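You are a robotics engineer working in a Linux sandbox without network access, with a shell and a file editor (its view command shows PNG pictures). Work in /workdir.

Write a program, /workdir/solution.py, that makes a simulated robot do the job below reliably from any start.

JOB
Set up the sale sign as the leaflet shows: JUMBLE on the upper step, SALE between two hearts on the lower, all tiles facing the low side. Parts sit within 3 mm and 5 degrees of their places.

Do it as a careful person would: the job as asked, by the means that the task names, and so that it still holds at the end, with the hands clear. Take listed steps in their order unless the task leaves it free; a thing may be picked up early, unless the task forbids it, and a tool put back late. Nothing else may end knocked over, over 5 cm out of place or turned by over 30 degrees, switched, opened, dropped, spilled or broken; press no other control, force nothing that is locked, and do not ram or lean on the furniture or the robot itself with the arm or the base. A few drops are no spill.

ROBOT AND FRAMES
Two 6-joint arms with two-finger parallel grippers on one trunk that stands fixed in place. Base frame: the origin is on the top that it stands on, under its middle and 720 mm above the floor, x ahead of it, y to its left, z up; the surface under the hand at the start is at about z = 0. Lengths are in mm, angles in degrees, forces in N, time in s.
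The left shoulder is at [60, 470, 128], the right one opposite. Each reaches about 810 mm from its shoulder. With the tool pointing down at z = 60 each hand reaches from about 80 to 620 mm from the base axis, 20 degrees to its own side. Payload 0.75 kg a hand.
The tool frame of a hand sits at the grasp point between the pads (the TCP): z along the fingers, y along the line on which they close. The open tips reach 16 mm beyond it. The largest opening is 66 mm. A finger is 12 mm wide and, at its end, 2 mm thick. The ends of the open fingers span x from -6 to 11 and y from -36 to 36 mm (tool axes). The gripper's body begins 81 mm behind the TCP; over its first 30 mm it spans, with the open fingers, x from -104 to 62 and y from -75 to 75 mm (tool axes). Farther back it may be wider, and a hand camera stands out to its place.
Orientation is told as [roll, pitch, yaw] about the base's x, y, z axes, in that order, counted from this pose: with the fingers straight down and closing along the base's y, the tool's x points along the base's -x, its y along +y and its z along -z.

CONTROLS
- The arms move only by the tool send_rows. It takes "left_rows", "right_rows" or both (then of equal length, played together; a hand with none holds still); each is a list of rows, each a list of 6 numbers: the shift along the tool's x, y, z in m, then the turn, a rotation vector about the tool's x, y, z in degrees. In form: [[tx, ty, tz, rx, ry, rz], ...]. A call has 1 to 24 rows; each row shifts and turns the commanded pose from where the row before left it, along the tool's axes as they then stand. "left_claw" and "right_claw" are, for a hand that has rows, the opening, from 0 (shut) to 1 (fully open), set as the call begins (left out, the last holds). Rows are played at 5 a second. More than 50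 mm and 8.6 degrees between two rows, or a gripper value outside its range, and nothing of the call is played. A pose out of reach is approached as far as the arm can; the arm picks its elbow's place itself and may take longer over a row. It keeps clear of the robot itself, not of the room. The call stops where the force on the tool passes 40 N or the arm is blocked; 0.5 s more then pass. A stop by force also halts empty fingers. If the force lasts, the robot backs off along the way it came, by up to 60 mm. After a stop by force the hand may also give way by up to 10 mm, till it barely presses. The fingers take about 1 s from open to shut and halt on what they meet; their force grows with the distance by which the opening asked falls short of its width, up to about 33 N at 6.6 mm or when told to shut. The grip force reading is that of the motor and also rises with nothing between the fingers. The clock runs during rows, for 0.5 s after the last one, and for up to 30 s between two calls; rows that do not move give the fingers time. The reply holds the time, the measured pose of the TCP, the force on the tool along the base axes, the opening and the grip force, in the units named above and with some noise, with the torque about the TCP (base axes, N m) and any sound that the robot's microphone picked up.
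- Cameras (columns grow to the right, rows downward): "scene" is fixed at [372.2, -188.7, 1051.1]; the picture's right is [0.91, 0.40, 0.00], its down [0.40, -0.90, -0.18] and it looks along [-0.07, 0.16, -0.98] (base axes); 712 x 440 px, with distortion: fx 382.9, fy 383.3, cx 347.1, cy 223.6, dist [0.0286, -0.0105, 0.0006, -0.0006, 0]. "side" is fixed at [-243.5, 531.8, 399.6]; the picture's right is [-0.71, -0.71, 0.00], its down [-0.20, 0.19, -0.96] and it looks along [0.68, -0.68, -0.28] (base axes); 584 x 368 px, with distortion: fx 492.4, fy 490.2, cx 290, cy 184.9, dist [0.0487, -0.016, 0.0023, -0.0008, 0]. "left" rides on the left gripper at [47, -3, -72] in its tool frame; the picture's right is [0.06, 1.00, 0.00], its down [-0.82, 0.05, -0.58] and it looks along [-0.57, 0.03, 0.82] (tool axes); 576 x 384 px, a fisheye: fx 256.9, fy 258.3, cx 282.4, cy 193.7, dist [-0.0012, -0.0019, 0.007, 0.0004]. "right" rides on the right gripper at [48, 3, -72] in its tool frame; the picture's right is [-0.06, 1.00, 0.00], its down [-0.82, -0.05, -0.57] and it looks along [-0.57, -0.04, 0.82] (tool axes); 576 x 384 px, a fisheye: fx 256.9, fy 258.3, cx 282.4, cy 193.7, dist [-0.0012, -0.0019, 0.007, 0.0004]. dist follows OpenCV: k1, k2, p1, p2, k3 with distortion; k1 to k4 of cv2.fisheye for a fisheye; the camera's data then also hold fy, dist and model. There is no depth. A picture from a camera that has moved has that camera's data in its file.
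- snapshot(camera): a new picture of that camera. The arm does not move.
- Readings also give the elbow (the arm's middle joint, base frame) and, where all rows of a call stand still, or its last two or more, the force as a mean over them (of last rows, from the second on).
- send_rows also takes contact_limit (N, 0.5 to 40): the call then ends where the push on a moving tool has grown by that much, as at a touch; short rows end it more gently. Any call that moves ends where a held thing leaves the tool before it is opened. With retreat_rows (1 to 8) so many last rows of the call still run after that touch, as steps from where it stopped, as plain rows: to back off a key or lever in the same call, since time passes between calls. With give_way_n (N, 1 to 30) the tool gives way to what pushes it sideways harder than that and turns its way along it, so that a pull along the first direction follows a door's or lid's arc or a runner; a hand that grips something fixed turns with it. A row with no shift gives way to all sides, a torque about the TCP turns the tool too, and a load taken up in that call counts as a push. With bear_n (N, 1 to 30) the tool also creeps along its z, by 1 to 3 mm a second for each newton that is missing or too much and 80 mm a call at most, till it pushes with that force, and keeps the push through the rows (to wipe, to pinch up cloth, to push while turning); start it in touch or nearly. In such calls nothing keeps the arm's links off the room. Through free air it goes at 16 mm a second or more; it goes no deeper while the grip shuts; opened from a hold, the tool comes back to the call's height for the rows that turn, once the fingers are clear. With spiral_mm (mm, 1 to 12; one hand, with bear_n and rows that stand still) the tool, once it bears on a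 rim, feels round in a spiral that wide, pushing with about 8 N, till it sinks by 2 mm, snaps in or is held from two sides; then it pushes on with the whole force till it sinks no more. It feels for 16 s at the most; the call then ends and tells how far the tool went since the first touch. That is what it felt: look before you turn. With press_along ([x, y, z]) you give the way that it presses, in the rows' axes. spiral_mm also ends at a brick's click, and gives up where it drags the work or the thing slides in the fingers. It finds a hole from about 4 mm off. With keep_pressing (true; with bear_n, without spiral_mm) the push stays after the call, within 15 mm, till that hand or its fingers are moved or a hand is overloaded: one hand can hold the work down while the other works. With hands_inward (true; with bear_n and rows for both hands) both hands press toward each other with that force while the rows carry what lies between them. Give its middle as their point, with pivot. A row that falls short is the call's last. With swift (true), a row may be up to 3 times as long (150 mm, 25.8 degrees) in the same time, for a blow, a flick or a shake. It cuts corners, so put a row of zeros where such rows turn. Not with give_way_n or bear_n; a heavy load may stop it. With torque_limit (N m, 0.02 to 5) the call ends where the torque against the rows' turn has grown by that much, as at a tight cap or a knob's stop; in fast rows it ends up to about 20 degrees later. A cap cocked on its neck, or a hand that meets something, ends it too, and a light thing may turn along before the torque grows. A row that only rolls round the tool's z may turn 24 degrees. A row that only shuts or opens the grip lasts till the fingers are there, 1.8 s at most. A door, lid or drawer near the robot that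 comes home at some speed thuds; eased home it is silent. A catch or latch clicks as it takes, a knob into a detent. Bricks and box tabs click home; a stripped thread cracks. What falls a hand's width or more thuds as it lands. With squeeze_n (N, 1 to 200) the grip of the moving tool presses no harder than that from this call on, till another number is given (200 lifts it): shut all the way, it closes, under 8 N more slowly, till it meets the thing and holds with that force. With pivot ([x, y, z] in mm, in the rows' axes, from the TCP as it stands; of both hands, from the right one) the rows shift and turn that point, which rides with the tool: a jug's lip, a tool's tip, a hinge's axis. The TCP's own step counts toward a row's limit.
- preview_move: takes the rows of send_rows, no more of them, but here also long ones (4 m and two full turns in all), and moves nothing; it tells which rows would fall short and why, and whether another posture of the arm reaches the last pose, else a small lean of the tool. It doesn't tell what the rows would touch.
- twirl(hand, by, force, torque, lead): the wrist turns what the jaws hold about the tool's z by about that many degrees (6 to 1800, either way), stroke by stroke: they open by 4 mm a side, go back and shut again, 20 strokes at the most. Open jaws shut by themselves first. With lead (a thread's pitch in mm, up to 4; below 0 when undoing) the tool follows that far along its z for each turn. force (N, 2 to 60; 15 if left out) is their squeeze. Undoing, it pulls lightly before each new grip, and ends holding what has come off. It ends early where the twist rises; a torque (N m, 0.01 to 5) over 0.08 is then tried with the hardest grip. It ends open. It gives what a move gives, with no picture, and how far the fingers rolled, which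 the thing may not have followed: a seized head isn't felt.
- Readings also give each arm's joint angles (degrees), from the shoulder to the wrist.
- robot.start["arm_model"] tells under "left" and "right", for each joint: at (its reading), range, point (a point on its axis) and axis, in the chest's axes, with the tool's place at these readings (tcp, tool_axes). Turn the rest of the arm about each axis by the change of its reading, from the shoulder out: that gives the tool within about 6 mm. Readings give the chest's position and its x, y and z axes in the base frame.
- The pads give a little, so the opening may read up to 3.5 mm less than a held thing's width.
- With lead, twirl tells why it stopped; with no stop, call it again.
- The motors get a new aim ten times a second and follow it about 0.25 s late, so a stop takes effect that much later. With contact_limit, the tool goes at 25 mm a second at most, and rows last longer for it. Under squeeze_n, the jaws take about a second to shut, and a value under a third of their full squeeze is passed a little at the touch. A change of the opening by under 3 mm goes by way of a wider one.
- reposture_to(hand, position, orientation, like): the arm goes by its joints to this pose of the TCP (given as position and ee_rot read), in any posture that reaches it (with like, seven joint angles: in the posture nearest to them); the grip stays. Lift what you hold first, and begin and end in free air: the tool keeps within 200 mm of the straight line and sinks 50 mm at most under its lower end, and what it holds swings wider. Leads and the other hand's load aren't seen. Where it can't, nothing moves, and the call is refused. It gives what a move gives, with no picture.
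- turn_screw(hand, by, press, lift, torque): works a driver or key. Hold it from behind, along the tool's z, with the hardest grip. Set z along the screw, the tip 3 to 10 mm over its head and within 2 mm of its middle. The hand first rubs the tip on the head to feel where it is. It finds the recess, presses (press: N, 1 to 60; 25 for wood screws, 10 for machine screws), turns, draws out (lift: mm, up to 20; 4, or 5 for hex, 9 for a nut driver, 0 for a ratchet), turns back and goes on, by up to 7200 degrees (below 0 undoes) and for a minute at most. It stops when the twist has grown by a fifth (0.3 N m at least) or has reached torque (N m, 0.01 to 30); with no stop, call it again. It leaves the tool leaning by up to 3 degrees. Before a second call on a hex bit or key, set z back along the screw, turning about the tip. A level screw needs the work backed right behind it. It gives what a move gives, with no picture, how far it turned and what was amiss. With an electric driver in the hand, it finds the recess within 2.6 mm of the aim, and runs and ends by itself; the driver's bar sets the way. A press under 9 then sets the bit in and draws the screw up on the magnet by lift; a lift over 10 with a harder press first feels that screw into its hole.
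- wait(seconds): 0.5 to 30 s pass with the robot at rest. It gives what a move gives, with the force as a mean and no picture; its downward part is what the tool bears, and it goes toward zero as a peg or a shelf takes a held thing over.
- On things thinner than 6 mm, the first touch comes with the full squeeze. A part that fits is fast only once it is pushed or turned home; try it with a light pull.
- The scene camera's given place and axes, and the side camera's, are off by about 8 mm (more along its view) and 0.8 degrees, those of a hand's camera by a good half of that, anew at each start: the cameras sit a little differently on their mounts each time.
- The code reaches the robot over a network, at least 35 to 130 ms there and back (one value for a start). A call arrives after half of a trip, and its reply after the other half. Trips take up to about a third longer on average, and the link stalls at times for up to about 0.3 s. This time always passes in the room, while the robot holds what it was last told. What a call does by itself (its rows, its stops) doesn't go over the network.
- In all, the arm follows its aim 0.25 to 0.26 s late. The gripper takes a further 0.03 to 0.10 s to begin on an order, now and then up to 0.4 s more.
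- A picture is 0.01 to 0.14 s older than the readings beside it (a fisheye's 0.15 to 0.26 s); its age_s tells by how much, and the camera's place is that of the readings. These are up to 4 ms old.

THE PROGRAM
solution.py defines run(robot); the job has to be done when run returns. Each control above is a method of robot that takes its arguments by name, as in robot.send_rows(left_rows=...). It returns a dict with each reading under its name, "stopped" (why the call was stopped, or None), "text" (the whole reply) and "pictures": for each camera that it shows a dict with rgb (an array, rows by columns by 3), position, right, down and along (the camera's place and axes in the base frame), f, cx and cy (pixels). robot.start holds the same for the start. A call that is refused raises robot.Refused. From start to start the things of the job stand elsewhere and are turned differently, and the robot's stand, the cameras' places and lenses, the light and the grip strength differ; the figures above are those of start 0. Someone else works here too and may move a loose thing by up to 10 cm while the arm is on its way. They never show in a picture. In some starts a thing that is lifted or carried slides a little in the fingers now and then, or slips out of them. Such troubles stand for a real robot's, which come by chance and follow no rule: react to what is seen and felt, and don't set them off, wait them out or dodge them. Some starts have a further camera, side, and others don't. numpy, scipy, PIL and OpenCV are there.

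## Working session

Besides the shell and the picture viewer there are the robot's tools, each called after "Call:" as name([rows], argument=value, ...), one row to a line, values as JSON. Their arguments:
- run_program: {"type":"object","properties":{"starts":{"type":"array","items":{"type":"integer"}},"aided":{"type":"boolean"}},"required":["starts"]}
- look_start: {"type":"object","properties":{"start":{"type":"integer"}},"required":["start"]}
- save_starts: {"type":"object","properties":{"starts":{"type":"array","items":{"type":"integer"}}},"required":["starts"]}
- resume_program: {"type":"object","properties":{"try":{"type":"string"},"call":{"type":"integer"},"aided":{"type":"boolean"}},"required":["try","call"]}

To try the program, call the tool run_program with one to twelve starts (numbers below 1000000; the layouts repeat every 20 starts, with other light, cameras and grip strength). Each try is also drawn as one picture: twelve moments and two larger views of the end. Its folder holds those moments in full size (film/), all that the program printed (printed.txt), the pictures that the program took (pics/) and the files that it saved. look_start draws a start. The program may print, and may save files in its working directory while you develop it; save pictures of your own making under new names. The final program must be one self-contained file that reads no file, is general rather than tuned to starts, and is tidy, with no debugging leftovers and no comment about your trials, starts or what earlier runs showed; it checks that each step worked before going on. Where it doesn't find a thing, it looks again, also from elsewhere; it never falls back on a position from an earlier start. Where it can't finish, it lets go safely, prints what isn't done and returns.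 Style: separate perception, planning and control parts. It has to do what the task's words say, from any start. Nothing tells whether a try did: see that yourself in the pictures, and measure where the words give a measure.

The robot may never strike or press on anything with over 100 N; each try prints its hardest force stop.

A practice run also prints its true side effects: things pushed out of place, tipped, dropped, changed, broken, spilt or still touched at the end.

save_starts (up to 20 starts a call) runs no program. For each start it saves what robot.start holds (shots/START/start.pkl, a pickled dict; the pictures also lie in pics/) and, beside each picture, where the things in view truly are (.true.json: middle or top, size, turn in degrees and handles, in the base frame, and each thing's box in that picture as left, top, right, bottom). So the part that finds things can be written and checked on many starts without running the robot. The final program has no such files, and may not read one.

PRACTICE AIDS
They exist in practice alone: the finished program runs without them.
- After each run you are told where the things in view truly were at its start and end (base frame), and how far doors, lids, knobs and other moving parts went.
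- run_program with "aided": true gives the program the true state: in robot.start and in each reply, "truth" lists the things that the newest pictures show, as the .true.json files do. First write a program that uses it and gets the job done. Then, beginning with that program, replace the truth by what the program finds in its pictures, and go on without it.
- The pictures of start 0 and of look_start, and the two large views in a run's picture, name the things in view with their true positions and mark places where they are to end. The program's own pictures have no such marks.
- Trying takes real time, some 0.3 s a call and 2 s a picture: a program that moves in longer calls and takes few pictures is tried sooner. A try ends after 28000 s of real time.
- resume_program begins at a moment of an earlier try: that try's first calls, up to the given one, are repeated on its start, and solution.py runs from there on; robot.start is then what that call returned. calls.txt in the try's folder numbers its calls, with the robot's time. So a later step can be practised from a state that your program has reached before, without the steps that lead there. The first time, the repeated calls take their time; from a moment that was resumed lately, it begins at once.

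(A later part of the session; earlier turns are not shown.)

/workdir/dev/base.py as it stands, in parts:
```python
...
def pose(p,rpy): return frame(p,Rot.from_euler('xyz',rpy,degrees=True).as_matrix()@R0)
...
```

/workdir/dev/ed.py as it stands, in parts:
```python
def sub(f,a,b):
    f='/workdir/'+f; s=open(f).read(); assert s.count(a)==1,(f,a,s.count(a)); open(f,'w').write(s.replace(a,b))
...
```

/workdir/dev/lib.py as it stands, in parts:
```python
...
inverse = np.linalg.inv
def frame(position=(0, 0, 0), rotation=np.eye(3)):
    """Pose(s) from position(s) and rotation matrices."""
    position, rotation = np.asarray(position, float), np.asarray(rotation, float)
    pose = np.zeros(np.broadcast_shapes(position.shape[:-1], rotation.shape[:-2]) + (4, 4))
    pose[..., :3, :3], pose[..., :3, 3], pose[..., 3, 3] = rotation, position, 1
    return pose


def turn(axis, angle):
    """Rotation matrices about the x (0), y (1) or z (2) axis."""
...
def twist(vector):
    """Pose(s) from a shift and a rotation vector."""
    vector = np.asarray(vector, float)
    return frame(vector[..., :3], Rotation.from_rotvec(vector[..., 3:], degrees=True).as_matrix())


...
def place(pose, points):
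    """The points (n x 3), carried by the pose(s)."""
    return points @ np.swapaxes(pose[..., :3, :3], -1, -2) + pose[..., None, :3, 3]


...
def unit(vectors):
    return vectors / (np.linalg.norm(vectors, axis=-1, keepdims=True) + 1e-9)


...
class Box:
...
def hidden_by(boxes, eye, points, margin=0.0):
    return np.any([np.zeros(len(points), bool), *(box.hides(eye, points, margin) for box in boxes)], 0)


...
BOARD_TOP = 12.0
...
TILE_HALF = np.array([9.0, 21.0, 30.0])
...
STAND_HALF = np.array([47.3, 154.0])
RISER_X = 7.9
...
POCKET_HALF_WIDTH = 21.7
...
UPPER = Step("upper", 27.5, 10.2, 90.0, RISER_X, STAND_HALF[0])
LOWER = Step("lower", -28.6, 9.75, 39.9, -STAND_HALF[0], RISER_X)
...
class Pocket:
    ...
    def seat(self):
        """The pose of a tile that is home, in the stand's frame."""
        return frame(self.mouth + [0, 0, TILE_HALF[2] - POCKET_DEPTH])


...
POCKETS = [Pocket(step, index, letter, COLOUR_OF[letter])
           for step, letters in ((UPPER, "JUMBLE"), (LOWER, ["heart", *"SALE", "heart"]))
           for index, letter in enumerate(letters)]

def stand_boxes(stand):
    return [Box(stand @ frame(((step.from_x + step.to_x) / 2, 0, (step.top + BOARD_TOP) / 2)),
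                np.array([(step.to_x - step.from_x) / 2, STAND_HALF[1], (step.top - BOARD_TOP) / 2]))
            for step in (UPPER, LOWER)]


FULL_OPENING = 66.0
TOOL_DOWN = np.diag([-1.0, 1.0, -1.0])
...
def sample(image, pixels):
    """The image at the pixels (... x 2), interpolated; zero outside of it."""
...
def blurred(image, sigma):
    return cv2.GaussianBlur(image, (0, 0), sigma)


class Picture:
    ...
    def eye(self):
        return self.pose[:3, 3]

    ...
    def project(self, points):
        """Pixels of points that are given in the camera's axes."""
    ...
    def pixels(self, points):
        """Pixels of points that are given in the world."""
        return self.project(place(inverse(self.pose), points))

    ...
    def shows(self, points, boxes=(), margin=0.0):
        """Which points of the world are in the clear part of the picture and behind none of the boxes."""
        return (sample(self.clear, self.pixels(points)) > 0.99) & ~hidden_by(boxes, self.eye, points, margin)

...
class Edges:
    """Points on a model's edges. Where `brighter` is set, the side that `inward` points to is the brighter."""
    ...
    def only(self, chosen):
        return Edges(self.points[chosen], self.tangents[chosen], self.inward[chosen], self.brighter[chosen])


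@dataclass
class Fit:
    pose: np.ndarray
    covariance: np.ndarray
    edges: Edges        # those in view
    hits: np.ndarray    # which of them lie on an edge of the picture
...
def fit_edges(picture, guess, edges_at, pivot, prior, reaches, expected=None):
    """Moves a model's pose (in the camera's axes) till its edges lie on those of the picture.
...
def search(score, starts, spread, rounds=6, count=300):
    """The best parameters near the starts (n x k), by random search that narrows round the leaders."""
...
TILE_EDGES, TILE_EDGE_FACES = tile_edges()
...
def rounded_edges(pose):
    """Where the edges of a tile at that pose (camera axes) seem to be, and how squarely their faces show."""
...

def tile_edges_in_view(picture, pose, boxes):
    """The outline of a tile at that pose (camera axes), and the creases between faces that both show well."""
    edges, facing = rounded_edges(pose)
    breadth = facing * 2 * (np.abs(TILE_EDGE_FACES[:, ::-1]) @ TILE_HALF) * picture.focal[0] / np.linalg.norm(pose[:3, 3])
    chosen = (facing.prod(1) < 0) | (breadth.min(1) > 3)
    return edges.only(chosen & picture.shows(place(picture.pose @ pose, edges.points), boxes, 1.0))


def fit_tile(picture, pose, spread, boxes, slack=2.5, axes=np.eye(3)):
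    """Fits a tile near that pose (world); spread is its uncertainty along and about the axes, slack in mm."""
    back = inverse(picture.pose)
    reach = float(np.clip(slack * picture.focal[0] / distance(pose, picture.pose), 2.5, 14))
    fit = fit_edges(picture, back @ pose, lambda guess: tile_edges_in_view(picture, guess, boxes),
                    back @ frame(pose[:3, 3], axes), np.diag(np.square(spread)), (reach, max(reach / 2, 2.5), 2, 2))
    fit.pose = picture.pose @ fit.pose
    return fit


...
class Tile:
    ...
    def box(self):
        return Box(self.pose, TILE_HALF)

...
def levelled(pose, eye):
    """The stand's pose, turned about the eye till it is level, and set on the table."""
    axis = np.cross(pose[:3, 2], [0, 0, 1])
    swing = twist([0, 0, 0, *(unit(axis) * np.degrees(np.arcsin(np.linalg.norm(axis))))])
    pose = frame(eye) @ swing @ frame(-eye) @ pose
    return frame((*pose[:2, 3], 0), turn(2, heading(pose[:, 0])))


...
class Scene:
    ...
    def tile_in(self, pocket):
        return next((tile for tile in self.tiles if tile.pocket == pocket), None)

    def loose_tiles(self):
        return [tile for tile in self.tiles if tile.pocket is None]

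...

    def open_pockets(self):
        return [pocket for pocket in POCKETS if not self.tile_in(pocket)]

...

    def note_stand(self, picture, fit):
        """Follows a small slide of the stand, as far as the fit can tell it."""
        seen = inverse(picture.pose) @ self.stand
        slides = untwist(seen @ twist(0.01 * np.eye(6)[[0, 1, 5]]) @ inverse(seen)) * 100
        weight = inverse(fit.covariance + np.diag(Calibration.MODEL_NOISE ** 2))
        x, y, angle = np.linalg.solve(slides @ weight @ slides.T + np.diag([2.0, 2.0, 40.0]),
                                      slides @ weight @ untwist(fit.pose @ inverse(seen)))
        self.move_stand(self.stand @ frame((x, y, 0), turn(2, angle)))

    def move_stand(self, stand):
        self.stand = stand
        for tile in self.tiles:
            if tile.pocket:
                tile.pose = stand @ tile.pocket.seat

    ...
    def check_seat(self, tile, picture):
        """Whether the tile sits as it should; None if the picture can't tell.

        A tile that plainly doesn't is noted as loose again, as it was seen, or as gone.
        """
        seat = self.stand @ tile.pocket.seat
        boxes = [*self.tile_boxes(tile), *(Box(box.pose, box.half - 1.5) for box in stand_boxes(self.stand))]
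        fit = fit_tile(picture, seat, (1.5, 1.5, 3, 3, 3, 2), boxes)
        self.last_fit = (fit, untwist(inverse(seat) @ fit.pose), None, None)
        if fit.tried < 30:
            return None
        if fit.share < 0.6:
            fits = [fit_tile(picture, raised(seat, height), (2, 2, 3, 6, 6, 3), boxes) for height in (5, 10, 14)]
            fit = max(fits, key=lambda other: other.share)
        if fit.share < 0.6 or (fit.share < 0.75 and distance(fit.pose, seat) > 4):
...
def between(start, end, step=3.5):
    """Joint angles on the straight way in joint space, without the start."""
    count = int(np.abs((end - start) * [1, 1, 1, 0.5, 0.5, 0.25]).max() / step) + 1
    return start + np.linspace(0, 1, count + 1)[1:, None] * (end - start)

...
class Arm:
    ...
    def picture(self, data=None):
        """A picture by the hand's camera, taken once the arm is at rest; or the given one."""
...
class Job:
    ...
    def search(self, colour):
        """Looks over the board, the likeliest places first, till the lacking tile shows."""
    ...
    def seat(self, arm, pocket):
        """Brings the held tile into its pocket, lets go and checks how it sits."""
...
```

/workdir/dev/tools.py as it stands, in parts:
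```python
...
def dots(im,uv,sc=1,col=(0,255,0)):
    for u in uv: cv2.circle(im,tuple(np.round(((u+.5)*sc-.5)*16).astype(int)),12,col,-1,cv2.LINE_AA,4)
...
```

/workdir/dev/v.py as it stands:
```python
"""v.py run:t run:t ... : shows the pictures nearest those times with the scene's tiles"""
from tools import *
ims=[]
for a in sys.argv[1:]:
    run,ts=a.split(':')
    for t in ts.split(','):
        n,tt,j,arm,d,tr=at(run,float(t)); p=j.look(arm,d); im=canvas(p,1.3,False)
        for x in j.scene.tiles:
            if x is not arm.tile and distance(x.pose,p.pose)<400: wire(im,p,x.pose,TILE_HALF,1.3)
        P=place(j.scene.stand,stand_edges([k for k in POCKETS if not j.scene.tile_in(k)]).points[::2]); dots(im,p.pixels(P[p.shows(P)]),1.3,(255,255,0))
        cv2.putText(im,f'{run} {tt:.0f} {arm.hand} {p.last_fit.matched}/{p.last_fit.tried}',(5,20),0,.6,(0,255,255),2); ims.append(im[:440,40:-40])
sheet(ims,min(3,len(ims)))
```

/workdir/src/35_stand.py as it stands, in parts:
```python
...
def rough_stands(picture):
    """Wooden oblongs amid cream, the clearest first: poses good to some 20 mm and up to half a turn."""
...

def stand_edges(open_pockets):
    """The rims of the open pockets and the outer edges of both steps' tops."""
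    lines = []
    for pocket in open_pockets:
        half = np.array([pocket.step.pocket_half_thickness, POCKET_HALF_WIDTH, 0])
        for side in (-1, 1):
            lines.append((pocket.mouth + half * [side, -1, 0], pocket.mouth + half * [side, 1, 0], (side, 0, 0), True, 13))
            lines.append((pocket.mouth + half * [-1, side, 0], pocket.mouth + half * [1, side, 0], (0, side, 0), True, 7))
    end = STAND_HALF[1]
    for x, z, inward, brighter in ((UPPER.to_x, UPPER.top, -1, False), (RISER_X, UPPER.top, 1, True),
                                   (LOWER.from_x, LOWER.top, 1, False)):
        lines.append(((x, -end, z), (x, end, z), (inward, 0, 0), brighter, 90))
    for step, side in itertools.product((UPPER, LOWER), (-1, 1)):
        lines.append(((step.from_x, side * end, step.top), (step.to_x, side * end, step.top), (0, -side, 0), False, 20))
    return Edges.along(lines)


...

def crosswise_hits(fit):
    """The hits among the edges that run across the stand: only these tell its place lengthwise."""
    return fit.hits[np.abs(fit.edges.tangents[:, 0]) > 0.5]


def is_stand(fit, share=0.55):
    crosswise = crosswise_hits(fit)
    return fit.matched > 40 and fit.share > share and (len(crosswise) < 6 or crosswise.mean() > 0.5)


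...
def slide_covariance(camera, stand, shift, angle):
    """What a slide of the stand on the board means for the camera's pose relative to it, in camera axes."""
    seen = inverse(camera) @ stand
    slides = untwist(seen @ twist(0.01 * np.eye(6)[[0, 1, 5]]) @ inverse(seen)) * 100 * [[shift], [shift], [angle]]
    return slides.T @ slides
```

```bash
cd /workdir; head -130 runs/009_start8/out.txt | cut -c1-150
```

```text
   43 bearings 15 tiles [5, 4] pur:1.0/0.7 blu:0.9/0.0 whi:0.1/0.0 red:1.0/1.7 gre:1.0/2.2 tea:1.0/1.2 whi:1.0/2.9 pur:1.0/3.0 whi:0.7/0.6 ora:1.0/1.7
   61 take left red True w42/40.9 moved -0.5 0.4 1.1 at 526.6 98.4 43.7 off 1.7 1.2 0.4
   68   held 1.2 0.4 -0.9 stand 154/172 0.2 0.0 -0.0 local 0.2 0.2 0.1
   76 set_down 253.9 40.4 42.0
   92 take right red True w18/16.9 moved -1.3 0.4 0.2 at 255.6 42.4 41.5 off 1.6 0.5 0.3
   99   held -0.8 2.3 1.5 stand 107/108 0.3 0.1 -0.1 local -0.0 -0.1 -0.2
  101   held -0.1 0.1 0.1 stand 123/136 0.4 0.1 -0.1 local 0.1 0.0 -0.1
  102   corner 5.5 4.1 7.4
  104   corner 0.1 1.2 -2.6
  106   corner 0.4 1.9 -13.6
  109   sits J True 54/58 0.1 1.3 0.3 1.0 -0.0 -0.1 glyph 0.0 0.0 stand 96/120
  122 take right orange True w18/16.9 moved -0.1 0.6 -0.2 at 375.4 -419.0 42.4 off -2.2 0.0 -0.2
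  130   held -3.1 -7.3 -1.2 stand 120/135 0.3 0.2 0.0 local 0.1 -0.1 -0.1
  135   held 0.0 -0.0 -0.0 stand 137/144 0.5 0.1 0.1 local 0.0 0.1 -0.1
  136   corner 2.0 3.7 6.3
  138   corner 0.1 0.9 -3.7
  139   corner 0.2 1.4 -13.3
  143   sits U True 49/58 0.0 1.6 -0.7 1.2 0.0 -0.3 glyph 0.0 0.0 stand 146/171
  154 take right yellow True w18/16.9 moved -0.6 0.2 -0.0 at 339.0 -330.6 42.0 off -0.1 0.1 -0.0
  160   held -0.4 -3.6 -2.6 stand 171/182 0.4 0.4 0.1 local 0.0 -0.0 -0.1
  164   held 0.1 -0.1 0.1 stand 166/182 0.3 0.2 0.0 local -0.0 -0.1 -0.0
  166   corner 3.2 2.6 5.9
  168   corner 0.3 0.9 -3.1
  169   corner 0.4 1.2 -13.3
  172   sits M True 51/58 0.0 0.9 -0.4 0.9 0.0 -0.5 glyph 0.0 0.0 stand 176/208
  187 take left green True w18/16.9 moved -0.1 0.7 1.1 at 485.2 187.4 43.6 off -0.4 -0.7 -0.0
  195   held -0.4 1.8 0.8 stand 117/129 0.1 0.4 0.0 local 0.0 0.2 -0.1
  203 set_down 252.8 10.4 42.0
  220 take right green True w18/16.9 moved 0.3 1.1 -0.1 at 251.9 11.3 41.8 off -0.1 3.6 0.3
  228   held -0.2 0.4 -0.2 stand 168/182 0.3 0.1 0.0 local -0.1 -0.1 -0.2
  234   held 0.0 -0.0 0.0 stand 166/181 0.4 0.0 0.1 local 0.0 -0.0 0.0
  236   corner 3.1 6.0 7.1
  237   corner 0.3 1.2 -3.1
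  239   corner 0.5 1.6 -13.2
  243   sits B True 49/58 -0.9 -0.2 0.9 -1.0 1.1 0.4 glyph 0.0 0.0 stand 191/230
  254 take right blue True w18/16.9 moved 0.6 0.0 1.1 at 253.8 -327.4 42.3 off -0.2 0.2 -0.2
  260   held -0.2 1.5 -0.1 stand 166/178 0.2 0.1 0.1 local -0.1 -0.0 -0.1
  264   held 0.0 0.0 0.0 stand 161/178 0.2 -0.0 0.1 local -0.1 -0.1 0.1
  266   corner 4.4 4.6 6.3
  268   corner 0.9 1.4 -4.2
  269   corner 0.6 1.5 -13.1
  272   sits L True 55/58 0.3 0.9 -0.2 -0.4 -0.3 0.0 glyph 0.0 0.0 stand 210/257
  289 take left purple True w18/16.9 moved 0.3 -0.2 -0.7 at 441.4 101.5 43.0 off -0.7 1.0 0.0
  296   held 1.7 -9.2 -1.8 stand 112/122 -0.1 0.2 0.0 local -0.1 0.2 -0.2
  304 set_down 252.8 10.4 42.0
  319 take right purple True w18/16.9 moved 0.1 1.2 0.0 at 251.3 11.4 41.8 off 1.1 0.7 0.3
  328   held -0.3 1.6 -0.2 stand 153/162 0.2 0.3 -0.0 local 0.0 -0.1 -0.5
  332   held 0.0 -0.0 0.0 stand 127/157 0.0 0.4 -0.0 local -0.1 -0.1 -0.2
  334   corner 5.6 4.3 7.2
  335   corner 0.7 0.7 -3.4
  337   corner 0.9 0.7 -13.4
  340   sits E True 51/58 0.5 0.1 0.4 -1.0 -0.9 -0.6 glyph 0.0 0.0 stand 193/239
  350 take left white True w18/16.9 moved 0.4 -0.4 -0.6 at 399.7 189.9 42.2 off -0.7 -2.0 0.2
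  360   held 1.0 1.6 -0.9 stand 70/96 0.2 0.3 0.1 local 0.2 0.2 0.2
  369 set_down 253.9 40.4 42.0
  384 take right white True w18/16.9 moved -0.5 1.1 0.1 at 256.7 42.6 42.2 off -0.7 -0.2 -0.0
  389   held -0.2 -7.2 -2.2 stand 47/63 0.2 0.3 0.1 local 0.0 0.0 -0.1
  393   held 0.1 0.0 -0.1 stand 76/90 -0.1 0.1 0.1 local -0.3 -0.1 0.0
  394   corner 4.3 3.0 6.0
  396   corner 0.9 1.0 -2.2
  398   corner 1.0 1.0 -13.3
  401   sits heart True 52/58 0.5 1.1 -0.4 0.7 -0.3 -0.4 glyph 0.0 0.0 stand 47/69
  416 take left teal True w18/16.9 moved -0.3 -0.2 0.4 at 375.1 119.7 42.1 off 0.0 -1.3 -0.3
  426   held -0.5 2.9 1.2 stand 80/99 -0.1 0.3 0.1 local -0.0 -0.0 0.3
  435 set_down 252.8 10.4 42.0
  450 take right teal True w18/16.9 moved -0.1 1.5 0.2 at 253.0 10.6 41.7 off -0.7 -1.2 -0.1
  455   held -0.7 1.2 0.5 stand 59/70 0.1 0.3 0.0 local 0.1 -0.1 -0.1
  461   held -0.0 0.0 -0.1 stand 65/81 -0.0 0.1 0.0 local -0.0 -0.1 0.1
  463   corner 2.0 3.6 5.6
  464   corner 1.1 0.9 -3.1
  466   corner 0.9 0.6 -12.9
  470   sits S True 48/58 -0.3 0.0 0.3 -0.2 0.4 0.5 glyph 0.0 0.0 stand 45/87
  482 take right pink True w18/16.9 moved -0.7 -0.4 -0.7 at 460.4 -422.5 42.9 off -1.5 -1.0 -0.6
  491   held 1.3 2.2 0.1 stand 58/69 0.2 0.1 0.0 local 0.2 0.0 -0.1
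  494   held 0.0 -0.0 0.1 stand 58/83 0.1 -0.0 0.0 local -0.0 -0.0 -0.1
  496   corner 1.8 4.6 7.0
  497   corner 1.2 1.5 -3.5
  499   corner 1.3 1.8 -13.3
  502   sits A True 56/58 0.7 1.2 -0.2 0.8 -0.2 -0.2 glyph 0.0 0.0 stand 63/108
  510 take right blue False w18/39.9 moved 0.0 0.0 -0.0 at 515.6 -325.9 39.8 off 
  517 read_face blue 2.0 0.0
  524 read_face blue 3.7 1.7
  541 take right blue True w18/16.9 moved 0.2 0.2 -0.2 at 529.3 -322.2 42.3 off -0.4 3.2 0.0
  553   held -1.0 0.4 0.5 stand 59/72 0.2 -0.1 -0.1 local 0.2 0.1 -0.2
  556   held -0.0 0.0 -0.1 stand 52/77 0.2 0.1 -0.1 local 0.1 0.1 -0.1
  558   corner 3.0 1.6 3.4
  560   corner 1.1 1.1 -4.2
  561   corner 1.1 1.5 -13.1
  565   sits L True 48/59 -0.3 -0.1 1.1 -0.8 1.2 0.3 glyph 0.0 0.0 stand 78/126
  576 take right purple True w18/16.9 moved -0.3 1.1 -0.3 at 271.3 108.7 42.1 off -1.0 -1.1 0.0
  584   held 0.3 0.3 -1.3 stand 43/49 -0.0 -0.0 -0.1 local 0.0 -0.2 -0.1
  590   held -0.2 -0.1 0.5 stand 70/85 -0.5 -0.0 -0.1 local -0.3 0.1 0.5
  591   corner 5.8 4.6 7.6
  593   corner 1.4 2.9 -1.1
  595   corner 2.0 3.0 -9.6
  606   held -1.5 -4.2 -1.5 stand 59/83 -0.9 -0.0 -0.2 local -0.2 0.1 0.9
  607   corner 2.9 3.9 5.5
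  609   corner 1.8 0.9 -4.2
  610   corner 1.8 1.2 -14.1
  614   sits E True 53/58 -0.1 0.8 0.0 0.5 0.3 0.5 glyph 0.0 0.0 stand 91/119
  629 take left white True w18/16.9 moved 0.7 -0.6 -0.5 at 314.7 193.0 42.1 off -1.0 -1.0 0.2
  636   held 0.6 1.4 1.8 stand 42/66 -4.2 0.1 0.3 local -2.3 0.0 -0.7
  644 set_down 252.8 10.4 42.0
  660 take right white True w18/16.9 moved -0.7 2.3 -0.0 at 251.8 12.5 42.4 off 0.1 0.7 0.4
  667   held 0.1 1.1 -0.4 stand 55/82 -2.6 -1.5 0.6 local 0.8 -1.1 -0.0
  672   held 0.0 -0.1 0.0 stand 51/100 -2.6 -1.5 0.6 local 
  673   corner 3.6 5.1 6.3
  675   corner 2.0 2.7 -3.7
  676   corner 2.0 2.5 -13.2
  680   sits heart True 54/58 0.5 2.1 -0.4 -0.4 -0.4 -0.2 glyph 0.0 0.0 stand 97/136
  690   sits J False 47/53 2.4 -0.7 4.0 0.6 1.7 2.8 glyph 2.0 0.0 stand 73/108
  690   sits S None 27/58 0.4 -0.2 -1.0 -0.4 -0.4 -0.0 glyph  stand 73/108
  690   sits heart True 32/51 2.0 0.2 0.8 0.3 0.3 1.2 glyph 1.6 0.0 stand 73/108
  690   sits U False 44/53 0.1 0.2 5.0 0.7 1.6 0.9 glyph 2.0 2.0 stand 73/108
  700   sits B True 35/51 0.1 1.1 -0.1 0.8 2.2 -0.6 glyph 2.0 0.0 stand 64/94
  700   sits M True 34/51 0.2 -0.4 0.2 -1.3 2.1 0.1 glyph 2.0 0.0 stand 64/94
  700   sits A False 48/62 1.8 0.8 7.6 -0.5 3.9 -0.2 glyph 1.9 1.9 stand 64/94
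  700   sits L False 48/63 -1.0 0.6 9.2 0.3 7.1 0.1 glyph 2.0 2.0 stand 64/94
  704   sits E None 26/51 0.8 0.4 -0.3 0.0 2.6 1.2 glyph  stand 70/99
  704   sits L True 36/50 0.4 -0.6 -2.2 -1.7 -1.3 0.7 glyph 2.0 0.0 stand 70/99
  704   sits E False 46/61 1.7 1.9 5.0 -1.0 2.5 -1.9 glyph 2.0 1.9 stand 70/99
  704   sits heart False 47/57 -0.8 0.1 10.3 -0.6 6.2 -0.6 glyph 2.0 2.0 stand 70/99
  719 take left red True w18/16.9 moved 4.8 0.9 -3.1 at 392.2 5.1 107.3 off 1.3 0.7 0.4
  726   held 0.1 -2.1 1.0 stand 12/19 -11.5 -0.2 0.0 local 
  731   held 0.4 -0.5 -2.1 stand 13/18 -11.5 -0.2 0.0 local 
  732   corner 1.6 2.0 15.3
  734   corner 0.8 -2.6 0.4
  741   held 0.2 -0.2 0.2 stand 12/16 -11.5 -0.2 0.0 local 
  742   corner 2.9 3.8 6.4
  744   corner 2.1 -1.3 0.2
```

```bash
cd /workdir/dev && python v.py 009_start8:590,636,667,672,690,700; cd ..; for s in 5 10 14 17 18; do echo == $s; grep -c held runs/009_start$s/out.txt; grep held runs/009_start$s/out.txt | tail -7 | cut -c1-110;  tail -12 runs/009_start$s/out.txt | cut -c1-110; done
```

```text
== 5
30
  563   held -0.1 1.6 -0.4 stand 59/69 -0.2 -0.6 0.2 local 0.1 0.1 -0.2
  567   held -0.1 0.2 -0.1 stand 61/77 -0.2 -0.4 0.2 local 0.2 0.1 -0.3
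  598   held 0.0 1.0 0.2 stand 42/48 -0.2 -0.5 0.2 local 0.2 -0.1 -0.2
  602   held -0.0 0.0 0.0 stand 64/77 -0.2 -0.4 0.2 local -0.0 0.1 -0.2
  633   held 0.3 2.7 1.4 stand 48/78 -4.2 -0.2 0.5 local -2.5 0.1 -0.6
  666   held -0.3 0.9 -0.4 stand 56/80 -2.5 -1.9 0.8 local 1.0 -1.1 -0.0
  670   held 0.0 -0.1 -0.1 stand 59/105 -2.0 -4.1 0.7 local 0.7 -0.9 0.3
  690   sits S True 52/58 1.4 2.4 -0.8 -0.7 3.8 -0.7 glyph 1.7 0.0 stand 58/112
  690   sits heart True 55/58 1.9 2.7 -0.1 -0.0 1.3 -0.3 glyph 1.6 0.0 stand 58/112
  690   sits U True 50/60 -1.5 2.1 2.1 0.3 1.1 1.3 glyph 2.0 0.0 stand 58/112
  701   sits M True 48/51 0.2 2.0 0.8 -0.0 -0.1 0.4 glyph 2.0 0.0 stand 70/81
  701   sits B True 43/59 -0.5 1.8 1.3 1.1 0.5 2.0 glyph 2.0 0.0 stand 70/81
  701   sits A True 50/51 1.1 2.7 0.1 0.3 0.8 0.6 glyph 1.6 0.0 stand 70/81
  701   sits L True 50/51 0.9 2.2 -0.7 0.5 2.4 -0.2 glyph 1.7 0.0 stand 70/81
  704   sits E True 50/51 0.5 1.7 -0.1 0.6 2.1 0.8 glyph 1.7 0.0 stand 75/84
  704   sits E True 56/58 0.9 1.2 0.7 0.1 0.3 -0.3 glyph 2.0 0.0 stand 75/84
  704   sits heart True 51/51 -0.0 0.9 0.6 -0.2 0.9 -0.1 glyph 1.6 0.0 stand 75/84
  704   sits L True 50/51 0.3 1.1 1.3 0.2 -0.5 0.6 glyph 2.0 0.0 stand 75/84
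  708 PRINT The sign is set up.
== 10
30
  547   held -0.5 3.3 -0.1 stand 51/55 -0.2 -0.0 0.3 local -0.1 0.0 -0.0
  553   held 0.0 -0.0 0.0 stand 57/65 -0.0 -0.0 0.3 local 0.1 -0.0 0.3
  581   held 0.7 2.5 0.3 stand 41/42 -0.1 -0.2 0.2 local 0.0 0.1 0.1
  586   held -0.0 0.1 0.1 stand 62/67 -0.1 -0.1 0.2 local -0.1 0.1 0.4
  616   held -0.6 3.0 0.8 stand 37/41 -0.2 -0.1 0.2 local 
  646   held 0.3 0.6 -0.6 stand 55/76 0.0 -1.8 0.2 local -0.1 -1.1 -0.3
  651   held -0.1 0.3 0.1 stand 62/96 0.0 -1.8 0.2 local 
  670   sits S True 48/51 0.3 0.5 -1.0 1.1 3.0 0.6 glyph 1.7 0.0 stand 84/95
  670   sits heart True 48/51 -0.5 0.4 -0.3 0.3 2.5 0.9 glyph 1.7 0.0 stand 84/95
  670   sits U True 51/51 1.0 0.7 -0.1 0.1 0.7 -0.3 glyph 2.0 0.0 stand 84/95
  680   sits M True 47/51 0.0 1.0 0.6 0.1 1.3 0.3 glyph 2.0 0.0 stand 66/71
  680   sits B True 48/51 0.6 0.8 0.5 0.1 0.6 0.0 glyph 2.0 0.0 stand 66/71
  680   sits A True 50/51 0.2 1.3 -0.6 0.2 2.2 0.5 glyph 1.7 0.0 stand 66/71
  680   sits L True 45/51 -0.1 0.5 -0.7 1.0 3.2 0.5 glyph 1.7 0.0 stand 66/71
  683   sits L True 49/51 0.1 0.3 0.5 -0.0 1.3 0.0 glyph 2.0 0.0 stand 73/82
  683   sits heart True 49/51 0.3 -0.5 -0.2 -0.5 1.2 -0.3 glyph 1.6 0.0 stand 73/82
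  683   sits E True 47/51 0.6 0.3 0.6 0.2 0.8 -0.2 glyph 2.0 0.0 stand 73/82
  683   sits E True 48/51 -0.2 -0.1 -0.8 -0.1 3.5 -0.0 glyph 1.7 0.0 stand 73/82
  687 PRINT The sign is set up.
== 14
30
  536   held 0.1 0.7 -0.4 stand 59/70 0.1 -0.1 0.1 local 0.2 -0.1 -0.2
  543   held -0.1 0.1 -0.1 stand 67/90 0.2 0.1 0.1 local 0.2 0.1 -0.2
  576   held 0.1 1.4 1.3 stand 88/109 0.1 0.1 0.0 local 0.2 0.1 0.1
  581   held -0.2 0.4 0.5 stand 79/112 0.2 -0.0 0.1 local 0.0 -0.0 0.1
  619   held 1.9 1.1 -0.7 stand 41/46 -0.2 -0.0 0.1 local -0.4 -0.1 0.0
  654   held 1.2 0.5 -0.3 stand 47/82 -0.3 -2.0 0.1 local 0.0 -1.4 -0.4
  659   held 0.0 -0.1 0.0 stand 69/111 -0.3 -2.0 0.1 local 
  678   sits J True 50/51 0.2 1.3 0.5 -0.2 1.0 0.1 glyph 2.0 0.0 stand 71/96
  678   sits heart True 49/51 1.0 1.4 -0.9 -0.2 1.5 0.6 glyph 1.7 0.0 stand 71/96
  678   sits U True 57/58 0.3 1.1 0.2 0.1 1.4 -0.5 glyph 2.0 0.0 stand 71/96
  689   sits M True 49/51 -0.4 0.9 1.3 -0.0 0.5 -0.3 glyph 2.0 0.0 stand 70/84
  689   sits B True 58/58 -0.0 1.2 1.2 -0.1 0.8 -0.3 glyph 2.0 0.0 stand 70/84
  689   sits A True 48/51 1.2 1.8 -1.0 0.2 1.7 0.9 glyph 1.6 0.0 stand 70/84
  689   sits L True 49/51 0.8 0.8 -1.5 0.3 3.6 0.1 glyph 1.7 0.0 stand 70/84
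  692   sits heart True 51/51 0.8 0.0 -0.3 0.2 2.1 -0.2 glyph 1.7 0.0 stand 75/86
  692   sits E True 47/51 0.2 0.6 0.8 0.3 2.1 0.3 glyph 2.0 0.0 stand 75/86
  692   sits E True 48/51 0.4 0.3 -0.7 -0.7 3.3 -0.1 glyph 1.7 0.0 stand 75/86
  692   sits L True 48/51 0.0 0.4 1.1 -0.7 1.0 -0.2 glyph 2.0 0.0 stand 75/86
  696 PRINT The sign is set up.
== 17
32
  588   held -0.5 1.4 0.7 stand 38/46 0.0 -0.3 -0.0 local 
  595   held 0.1 -0.0 -0.0 stand 68/82 -0.5 -0.3 0.0 local -0.6 0.1 1.1
  609   held -0.0 -0.0 0.7 stand 67/84 -0.8 -0.3 0.1 local -0.4 0.1 0.9
  622   held -0.1 -0.1 0.6 stand 69/81 -1.0 -0.5 0.2 local -0.2 -0.0 0.9
  651   held 0.4 1.8 -0.1 stand 44/71 -3.9 0.1 0.5 local -1.9 0.1 -0.6
  685   held 0.4 0.9 -0.8 stand 50/77 -2.4 -1.4 0.7 local 0.6 -1.0 -0.1
  689   held -0.0 0.1 -0.0 stand 41/101 -2.4 -1.4 0.7 local 
  707   sits S True 47/51 1.2 1.3 -0.3 0.3 4.4 -0.6 glyph 1.8 0.0 stand 58/115
  707   sits heart True 43/51 1.8 2.0 0.3 1.3 2.8 1.1 glyph 1.8 0.0 stand 58/115
  707   sits U True 51/51 1.0 1.1 0.6 0.0 1.7 -0.5 glyph 2.0 0.0 stand 58/115
  718   sits M True 48/51 1.0 0.8 1.1 0.2 -0.3 0.2 glyph 2.0 0.0 stand 57/84
  718   sits B True 53/58 1.2 0.8 0.8 0.7 -0.2 0.2 glyph 2.0 0.0 stand 57/84
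  718   sits A True 50/51 0.8 1.2 0.4 -0.3 1.1 -0.1 glyph 1.6 0.0 stand 57/84
  718   sits L True 49/51 0.6 0.5 -0.3 0.4 1.8 -0.4 glyph 1.7 0.0 stand 57/84
  721   sits E True 51/51 0.6 0.0 0.1 -0.1 0.4 -0.5 glyph 2.0 0.0 stand 69/86
  721   sits E True 47/51 -0.2 0.2 -0.1 -0.6 2.1 -0.5 glyph 1.7 0.0 stand 69/86
  721   sits heart True 50/51 -0.3 -0.1 0.2 -0.7 1.0 -0.2 glyph 1.7 0.0 stand 69/86
  721   sits L True 50/51 1.1 0.5 0.2 0.4 0.1 0.7 glyph 2.0 0.0 stand 69/86
  725 PRINT The sign is set up.
== 18
30
  540   held -0.0 -2.6 -0.3 stand 56/66 -0.4 -0.1 0.2 local 0.2 -0.2 -0.2
  544   held 0.2 -0.4 -0.1 stand 64/81 -0.5 0.1 0.2 local 0.0 0.2 -0.1
  573   held -0.1 1.0 0.2 stand 47/55 -0.5 -0.1 0.3 local 0.1 -0.1 -0.1
  576   held -0.0 0.0 -0.0 stand 54/87 -0.8 -0.0 0.4 local -0.8 0.2 0.3
  614   held -0.4 1.2 1.4 stand 34/54 -0.7 -0.2 0.4 local 
  646   held -0.3 1.9 -0.3 stand 57/79 -0.8 -2.1 0.4 local -0.2 -1.4 -0.3
  650   held -0.0 0.1 0.0 stand 60/100 -0.8 -2.1 0.4 local 
  666   sits S True 50/51 0.6 0.9 -0.8 0.7 3.0 0.5 glyph 1.7 0.0 stand 73/89
  666   sits heart True 51/51 0.9 1.1 -0.5 0.5 1.8 0.9 glyph 1.7 0.0 stand 73/89
  666   sits U True 49/51 0.2 0.9 1.2 -0.1 1.1 0.2 glyph 2.0 0.0 stand 73/89
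  670   sits B True 50/51 -0.4 1.0 0.8 0.1 1.7 0.3 glyph 2.0 0.0 stand 52/67
  670   sits M True 44/51 -0.1 0.9 0.9 -0.5 0.5 -0.6 glyph 2.0 0.0 stand 52/67
  670   sits A True 51/51 0.7 1.2 -0.9 -0.1 1.6 0.7 glyph 1.7 0.0 stand 52/67
  670   sits L True 50/51 -0.1 0.9 -0.7 1.2 3.4 0.3 glyph 1.7 0.0 stand 52/67
  673   sits E True 48/51 0.2 0.7 -0.9 0.8 2.5 1.2 glyph 1.7 0.0 stand 69/81
  673   sits heart True 51/51 -0.3 -0.1 0.0 0.2 1.9 0.3 glyph 1.7 0.0 stand 69/81
  673   sits E True 48/51 0.0 0.1 0.9 0.0 1.8 -0.1 glyph 2.0 0.0 stand 69/81
  673   sits L True 49/51 -0.5 0.2 1.0 -0.8 0.7 -0.5 glyph 2.0 0.0 stand 69/81
  677 PRINT The sign is set up.
```

View /workdir/m1.png

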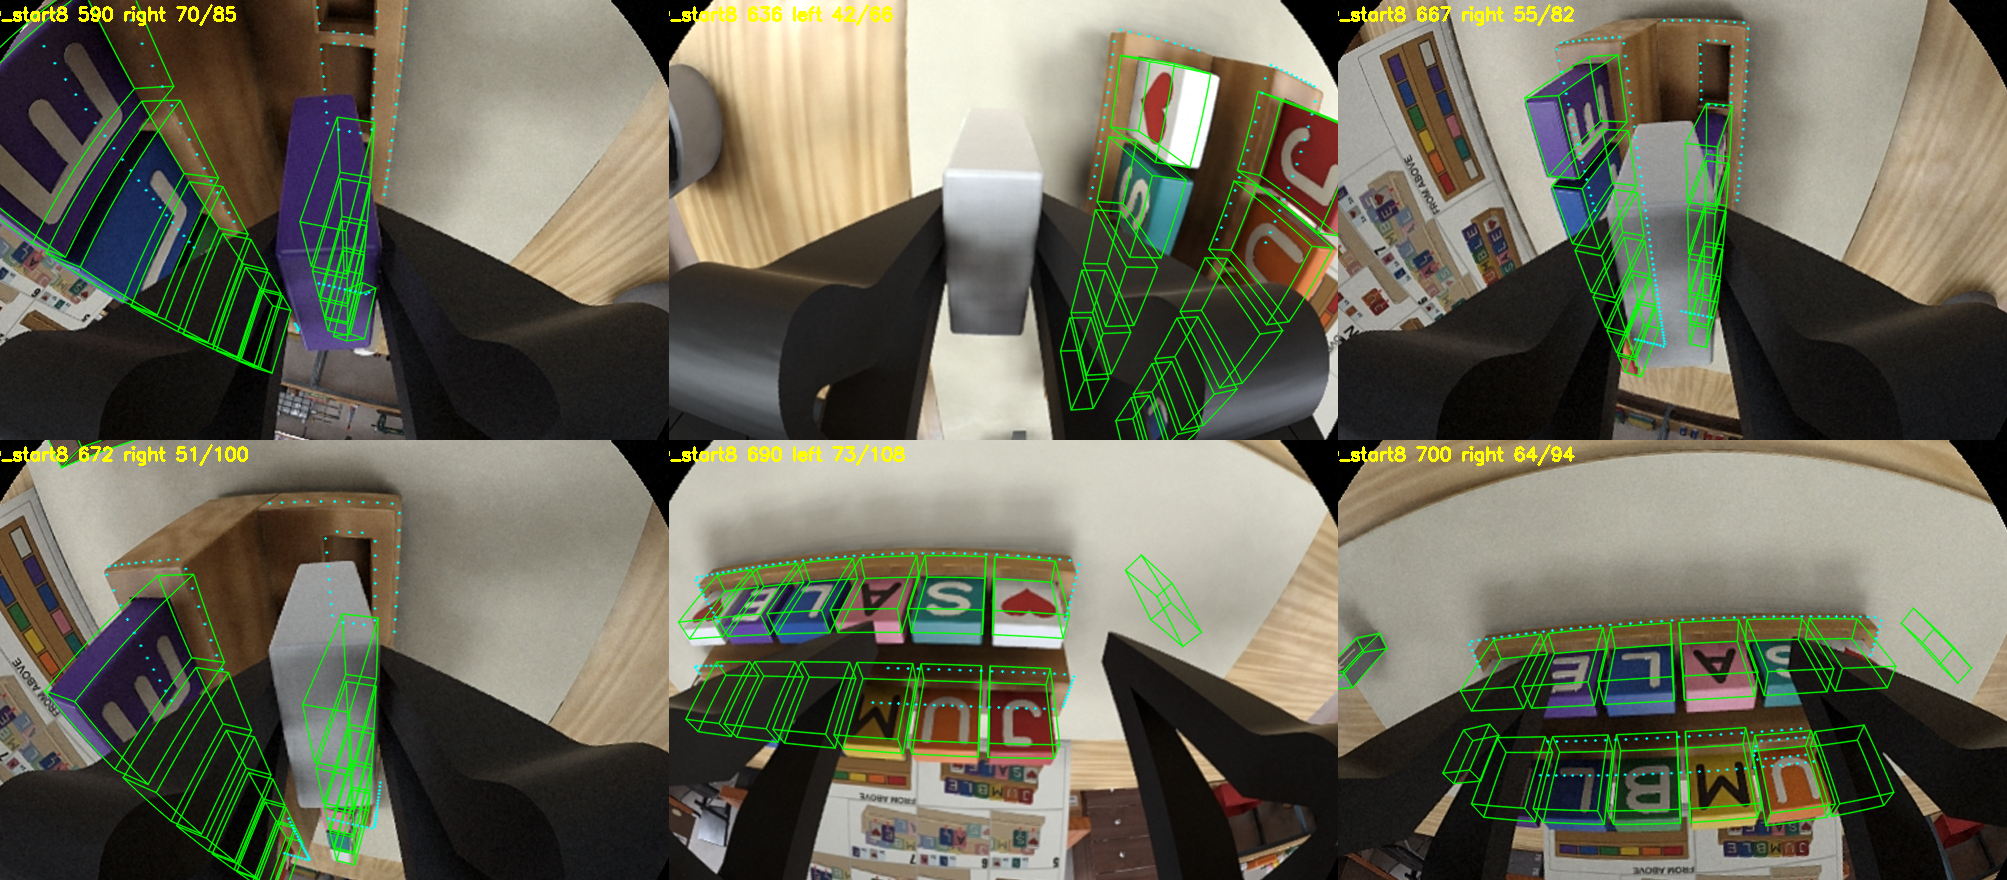

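```bash
cd /workdir && cp -r src dev/src_009 && cp dev/lib.py dev/lib_009.py && PYTHONPATH=dev python - <<'EOF'
from ed import *
sub('src/30_vision.py','''        return Edges(self.points[chosen], self.tangents[chosen], self.inward[chosen], self.brighter[chosen])
''','''        return Edges(self.points[chosen], self.tangents[chosen], self.inward[chosen], self.brighter[chosen])

    def shifted(self, shift):
        return replace(self, points=self.points + shift)

    def __add__(self, other):
        return Edges(*(np.concatenate(pair) for pair in zip(vars(self).values(), vars(other).values())))
''')
between('src/35_stand.py','def stand_edges','def crosswise_hits','''def stand_edges(eye, filled):
    """The rims of the open pockets, the riser's top and the stand's outline, for an eye in the stand's frame."""
    end, along = STAND_HALF[1] * np.eye(3)[1], np.eye(3)[1]
    riser = np.array([RISER_X, 0, UPPER.top])
    lines = [(riser - end, riser + end, (1, 0, 0), True, 90)]
    for pocket, side in itertools.product(POCKETS, (-1, 1)):
        if pocket not in filled:
            half = np.array([pocket.step.pocket_half_thickness, POCKET_HALF_WIDTH, 0])
            lines.append((pocket.mouth + half * [side, -1, 0], pocket.mouth + half * [side, 1, 0], (side, 0, 0), True, 13))
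            lines.append((pocket.mouth + half * [-1, side, 0], pocket.mouth + half * [1, side, 0], (0, side, 0), True, 7))
    corners, following = STAND_SECTION, np.roll(STAND_SECTION, -1, axis=0)
    normals = np.cross(unit(following - corners), along)
    creases = [(corner + side * end, other + side * end, normal, side * along)
               for corner, other, normal in zip(corners, following, normals) for side in (-1, 1)]
    creases += [(corner - end, corner + end, normal, other)
                for corner, normal, other in zip(corners, normals, np.roll(normals, 1, axis=0)) if corner[0] != RISER_X]
    for start, finish, one, other in creases:
        if (one @ (eye - start)) * (other @ (eye - start)) < 0:
            lines.append((start, finish, -unit(one + other), False, int(np.linalg.norm(finish - start) / 3)))
    edges = Edges.along(lines)
    seated = [Box(pocket.seat, TILE_HALF + 2) for pocket in filled]
    return edges.only(~hidden_by([*stand_boxes(np.eye(4), -0.05), *seated], eye, edges.points))


def seated_tile_edges(picture, pose, pocket, filled):
    """The edges in view of the tile in a pocket, in the frame of a stand at that pose (camera axes)."""
    edges = tile_outline(picture, pose @ pocket.seat).shifted(pocket.seat[:3, 3])
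    boxes = [*stand_boxes(np.eye(4)), *(Box(other.seat, TILE_HALF) for other in filled if other != pocket)]
    return edges.only(~hidden_by(boxes, inverse(pose)[:3, 3], edges.points, 1.5))


def see_stand(picture, stand, prior, filled, boxes):
    """Fits the stand, expected at that pose and with tiles in the filled pockets, to the picture.

    prior is the covariance of the camera's pose relative to the stand; boxes may be in the way.
    The fit's pose is the stand's in the camera's axes.
    """
    expected = inverse(picture.pose) @ stand

    def thinned(edges, pose, near):
        ranges = np.linalg.norm(place(pose, edges.points), axis=1)
        return edges.only(np.arange(len(ranges)) * 0.618 % 1 < near / ranges)

    wood = thinned(stand_edges(inverse(expected)[:3, 3], filled), expected, 75)
    wood = wood.only(~hidden_by(boxes, picture.eye, place(stand, wood.points)))
    shade = np.log(blurred(picture.rgb, 1.2) + 8)
    shade = np.dstack([shade[..., 0], shade[..., 0] - shade[..., 2], picture.clear])

    def score(changes):
        poses = twist(changes) @ expected
        on, off = (sample(shade, picture.project(place(poses, wood.points + shift * wood.inward))) for shift in (2.2, -3))
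        contrast = np.where(wood.brighter, on[..., 0] - off[..., 0], on[..., 1] - off[..., 1])
        surprise = (changes @ inverse(prior) * changes).sum(-1)
        return (np.tanh(2.5 * contrast) * on[..., 2] * off[..., 2]).sum(-1) - 0.15 * surprise

    spread = np.linalg.cholesky(prior).T
    count, rounds = (4000, 8) if np.trace(prior[3:, 3:]) > 2 else (400, 3)
    change, _ = search(score, np.random.default_rng(0).normal(size=(count, 6)) @ spread * 1.2, spread * 0.4, rounds)
    guess = twist(change) @ expected
    edges = thinned(stand_edges(inverse(guess)[:3, 3], filled), guess, 130)
    for pocket in filled:
        edges += thinned(seated_tile_edges(picture, guess, pocket, filled), guess, 80)

    def in_view(pose):
        return edges.only(picture.shows(place(picture.pose @ pose, edges.points), boxes, 1.5))

    return fit_edges(picture, guess, in_view, np.eye(4), prior, (4, 3, 2, 2), expected=expected)


''')
between('src/37_tiles.py','def tile_edges_in_view','def fit_tile','''def tile_outline(picture, pose):
    """The outline of a tile at that pose (camera axes), and the creases between faces that both show well."""
    edges, facing = rounded_edges(pose)
    breadth = facing * 2 * (np.abs(TILE_EDGE_FACES[:, ::-1]) @ TILE_HALF) * picture.focal[0] / np.linalg.norm(pose[:3, 3])
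    return edges.only((facing.prod(1) < 0) | (breadth.min(1) > 3))


def tile_edges_in_view(picture, pose, boxes):
    edges = tile_outline(picture, pose)
    return edges.only(picture.shows(place(picture.pose @ pose, edges.points), boxes, 1.0))


''')
between('src/20_model.py','def stand_boxes','FULL_OPENING','''STAND_SECTION = np.array([(x, 0, z) for x, z in (
    (LOWER.from_x, BOARD_TOP), (LOWER.from_x, LOWER.top), (RISER_X, LOWER.top), (RISER_X, UPPER.top),
    (UPPER.to_x, UPPER.top), (UPPER.to_x, BOARD_TOP))])


def stand_boxes(stand, margin=0.0):
    return [Box(stand @ frame(((step.from_x + step.to_x) / 2, 0, (step.top + BOARD_TOP) / 2)),
                np.array([(step.to_x - step.from_x) / 2, STAND_HALF[1], (step.top - BOARD_TOP) / 2]) + margin)
            for step in (UPPER, LOWER)]


''')
between('src/39_scene.py','''    def open_pockets(self):''','''    def note_stand''','''    def filled_pockets(self):
        return [pocket for pocket in POCKETS if self.tile_in(pocket)]

    def open_pockets(self):
        return [pocket for pocket in POCKETS if not self.tile_in(pocket)]

    def fit_stand(self, picture, prior, held=(), without=None):
        boxes = [*held, *(tile.box for tile in self.loose_tiles() if tile is not without)]
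        return see_stand(picture, self.stand, prior, self.filled_pockets(), boxes)

    def discover_stand(self, picture, prior):
        """Seeks the stand all over the picture; True if it was found."""
        for rough in rough_stands(picture):
            unsure = prior + slide_covariance(picture.pose, rough, 12, 2)
            fit = max((see_stand(picture, rough @ frame(rotation=turn(2, yaw)), unsure, self.filled_pockets(), ())
                       for yaw in (0, 180)), key=lambda fit: fit.matched)
            if is_stand(fit, 0.68):
                self.move_stand(levelled(picture.pose @ fit.pose, picture.eye))
                return True
        return False

''')
sub('src/39_scene.py','''*(Box(box.pose, box.half - 1.5) for box in stand_boxes(self.stand))]''','''*stand_boxes(self.stand, -1.5)]''')
sub('dev/v.py','''P=place(j.scene.stand,stand_edges([k for k in POCKETS if not j.scene.tile_in(k)]).points[::2]); dots(im,p.pixels(P[p.shows(P)]),1.3,(255,255,0))''','''f=p.last_fit; uv=p.project(place(f.pose,f.edges.points)); dots(im,uv[f.hits],1.3,(255,255,0)); dots(im,uv[~f.hits],1.3,(0,0,255))''')
sub('dev/v.py','''if x is not arm.tile and distance''','''if x is not arm.tile and not x.pocket and distance''')
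EOF
./build.sh; cd dev; python -c "
from tools import *
print(np.cross(unit(np.roll(STAND_SECTION,-1,0)-STAND_SECTION),[0,1,0]))"; python v.py 009_start8:590,636 009_start10:616,646 009_start14:659,689
```

```text
[[-1.  0.  0.]
 [ 0.  0.  1.]
 [-1.  0.  0.]
 [ 0.  0.  1.]
 [ 1. -0.  0.]
 [ 0.  0. -1.]]
```

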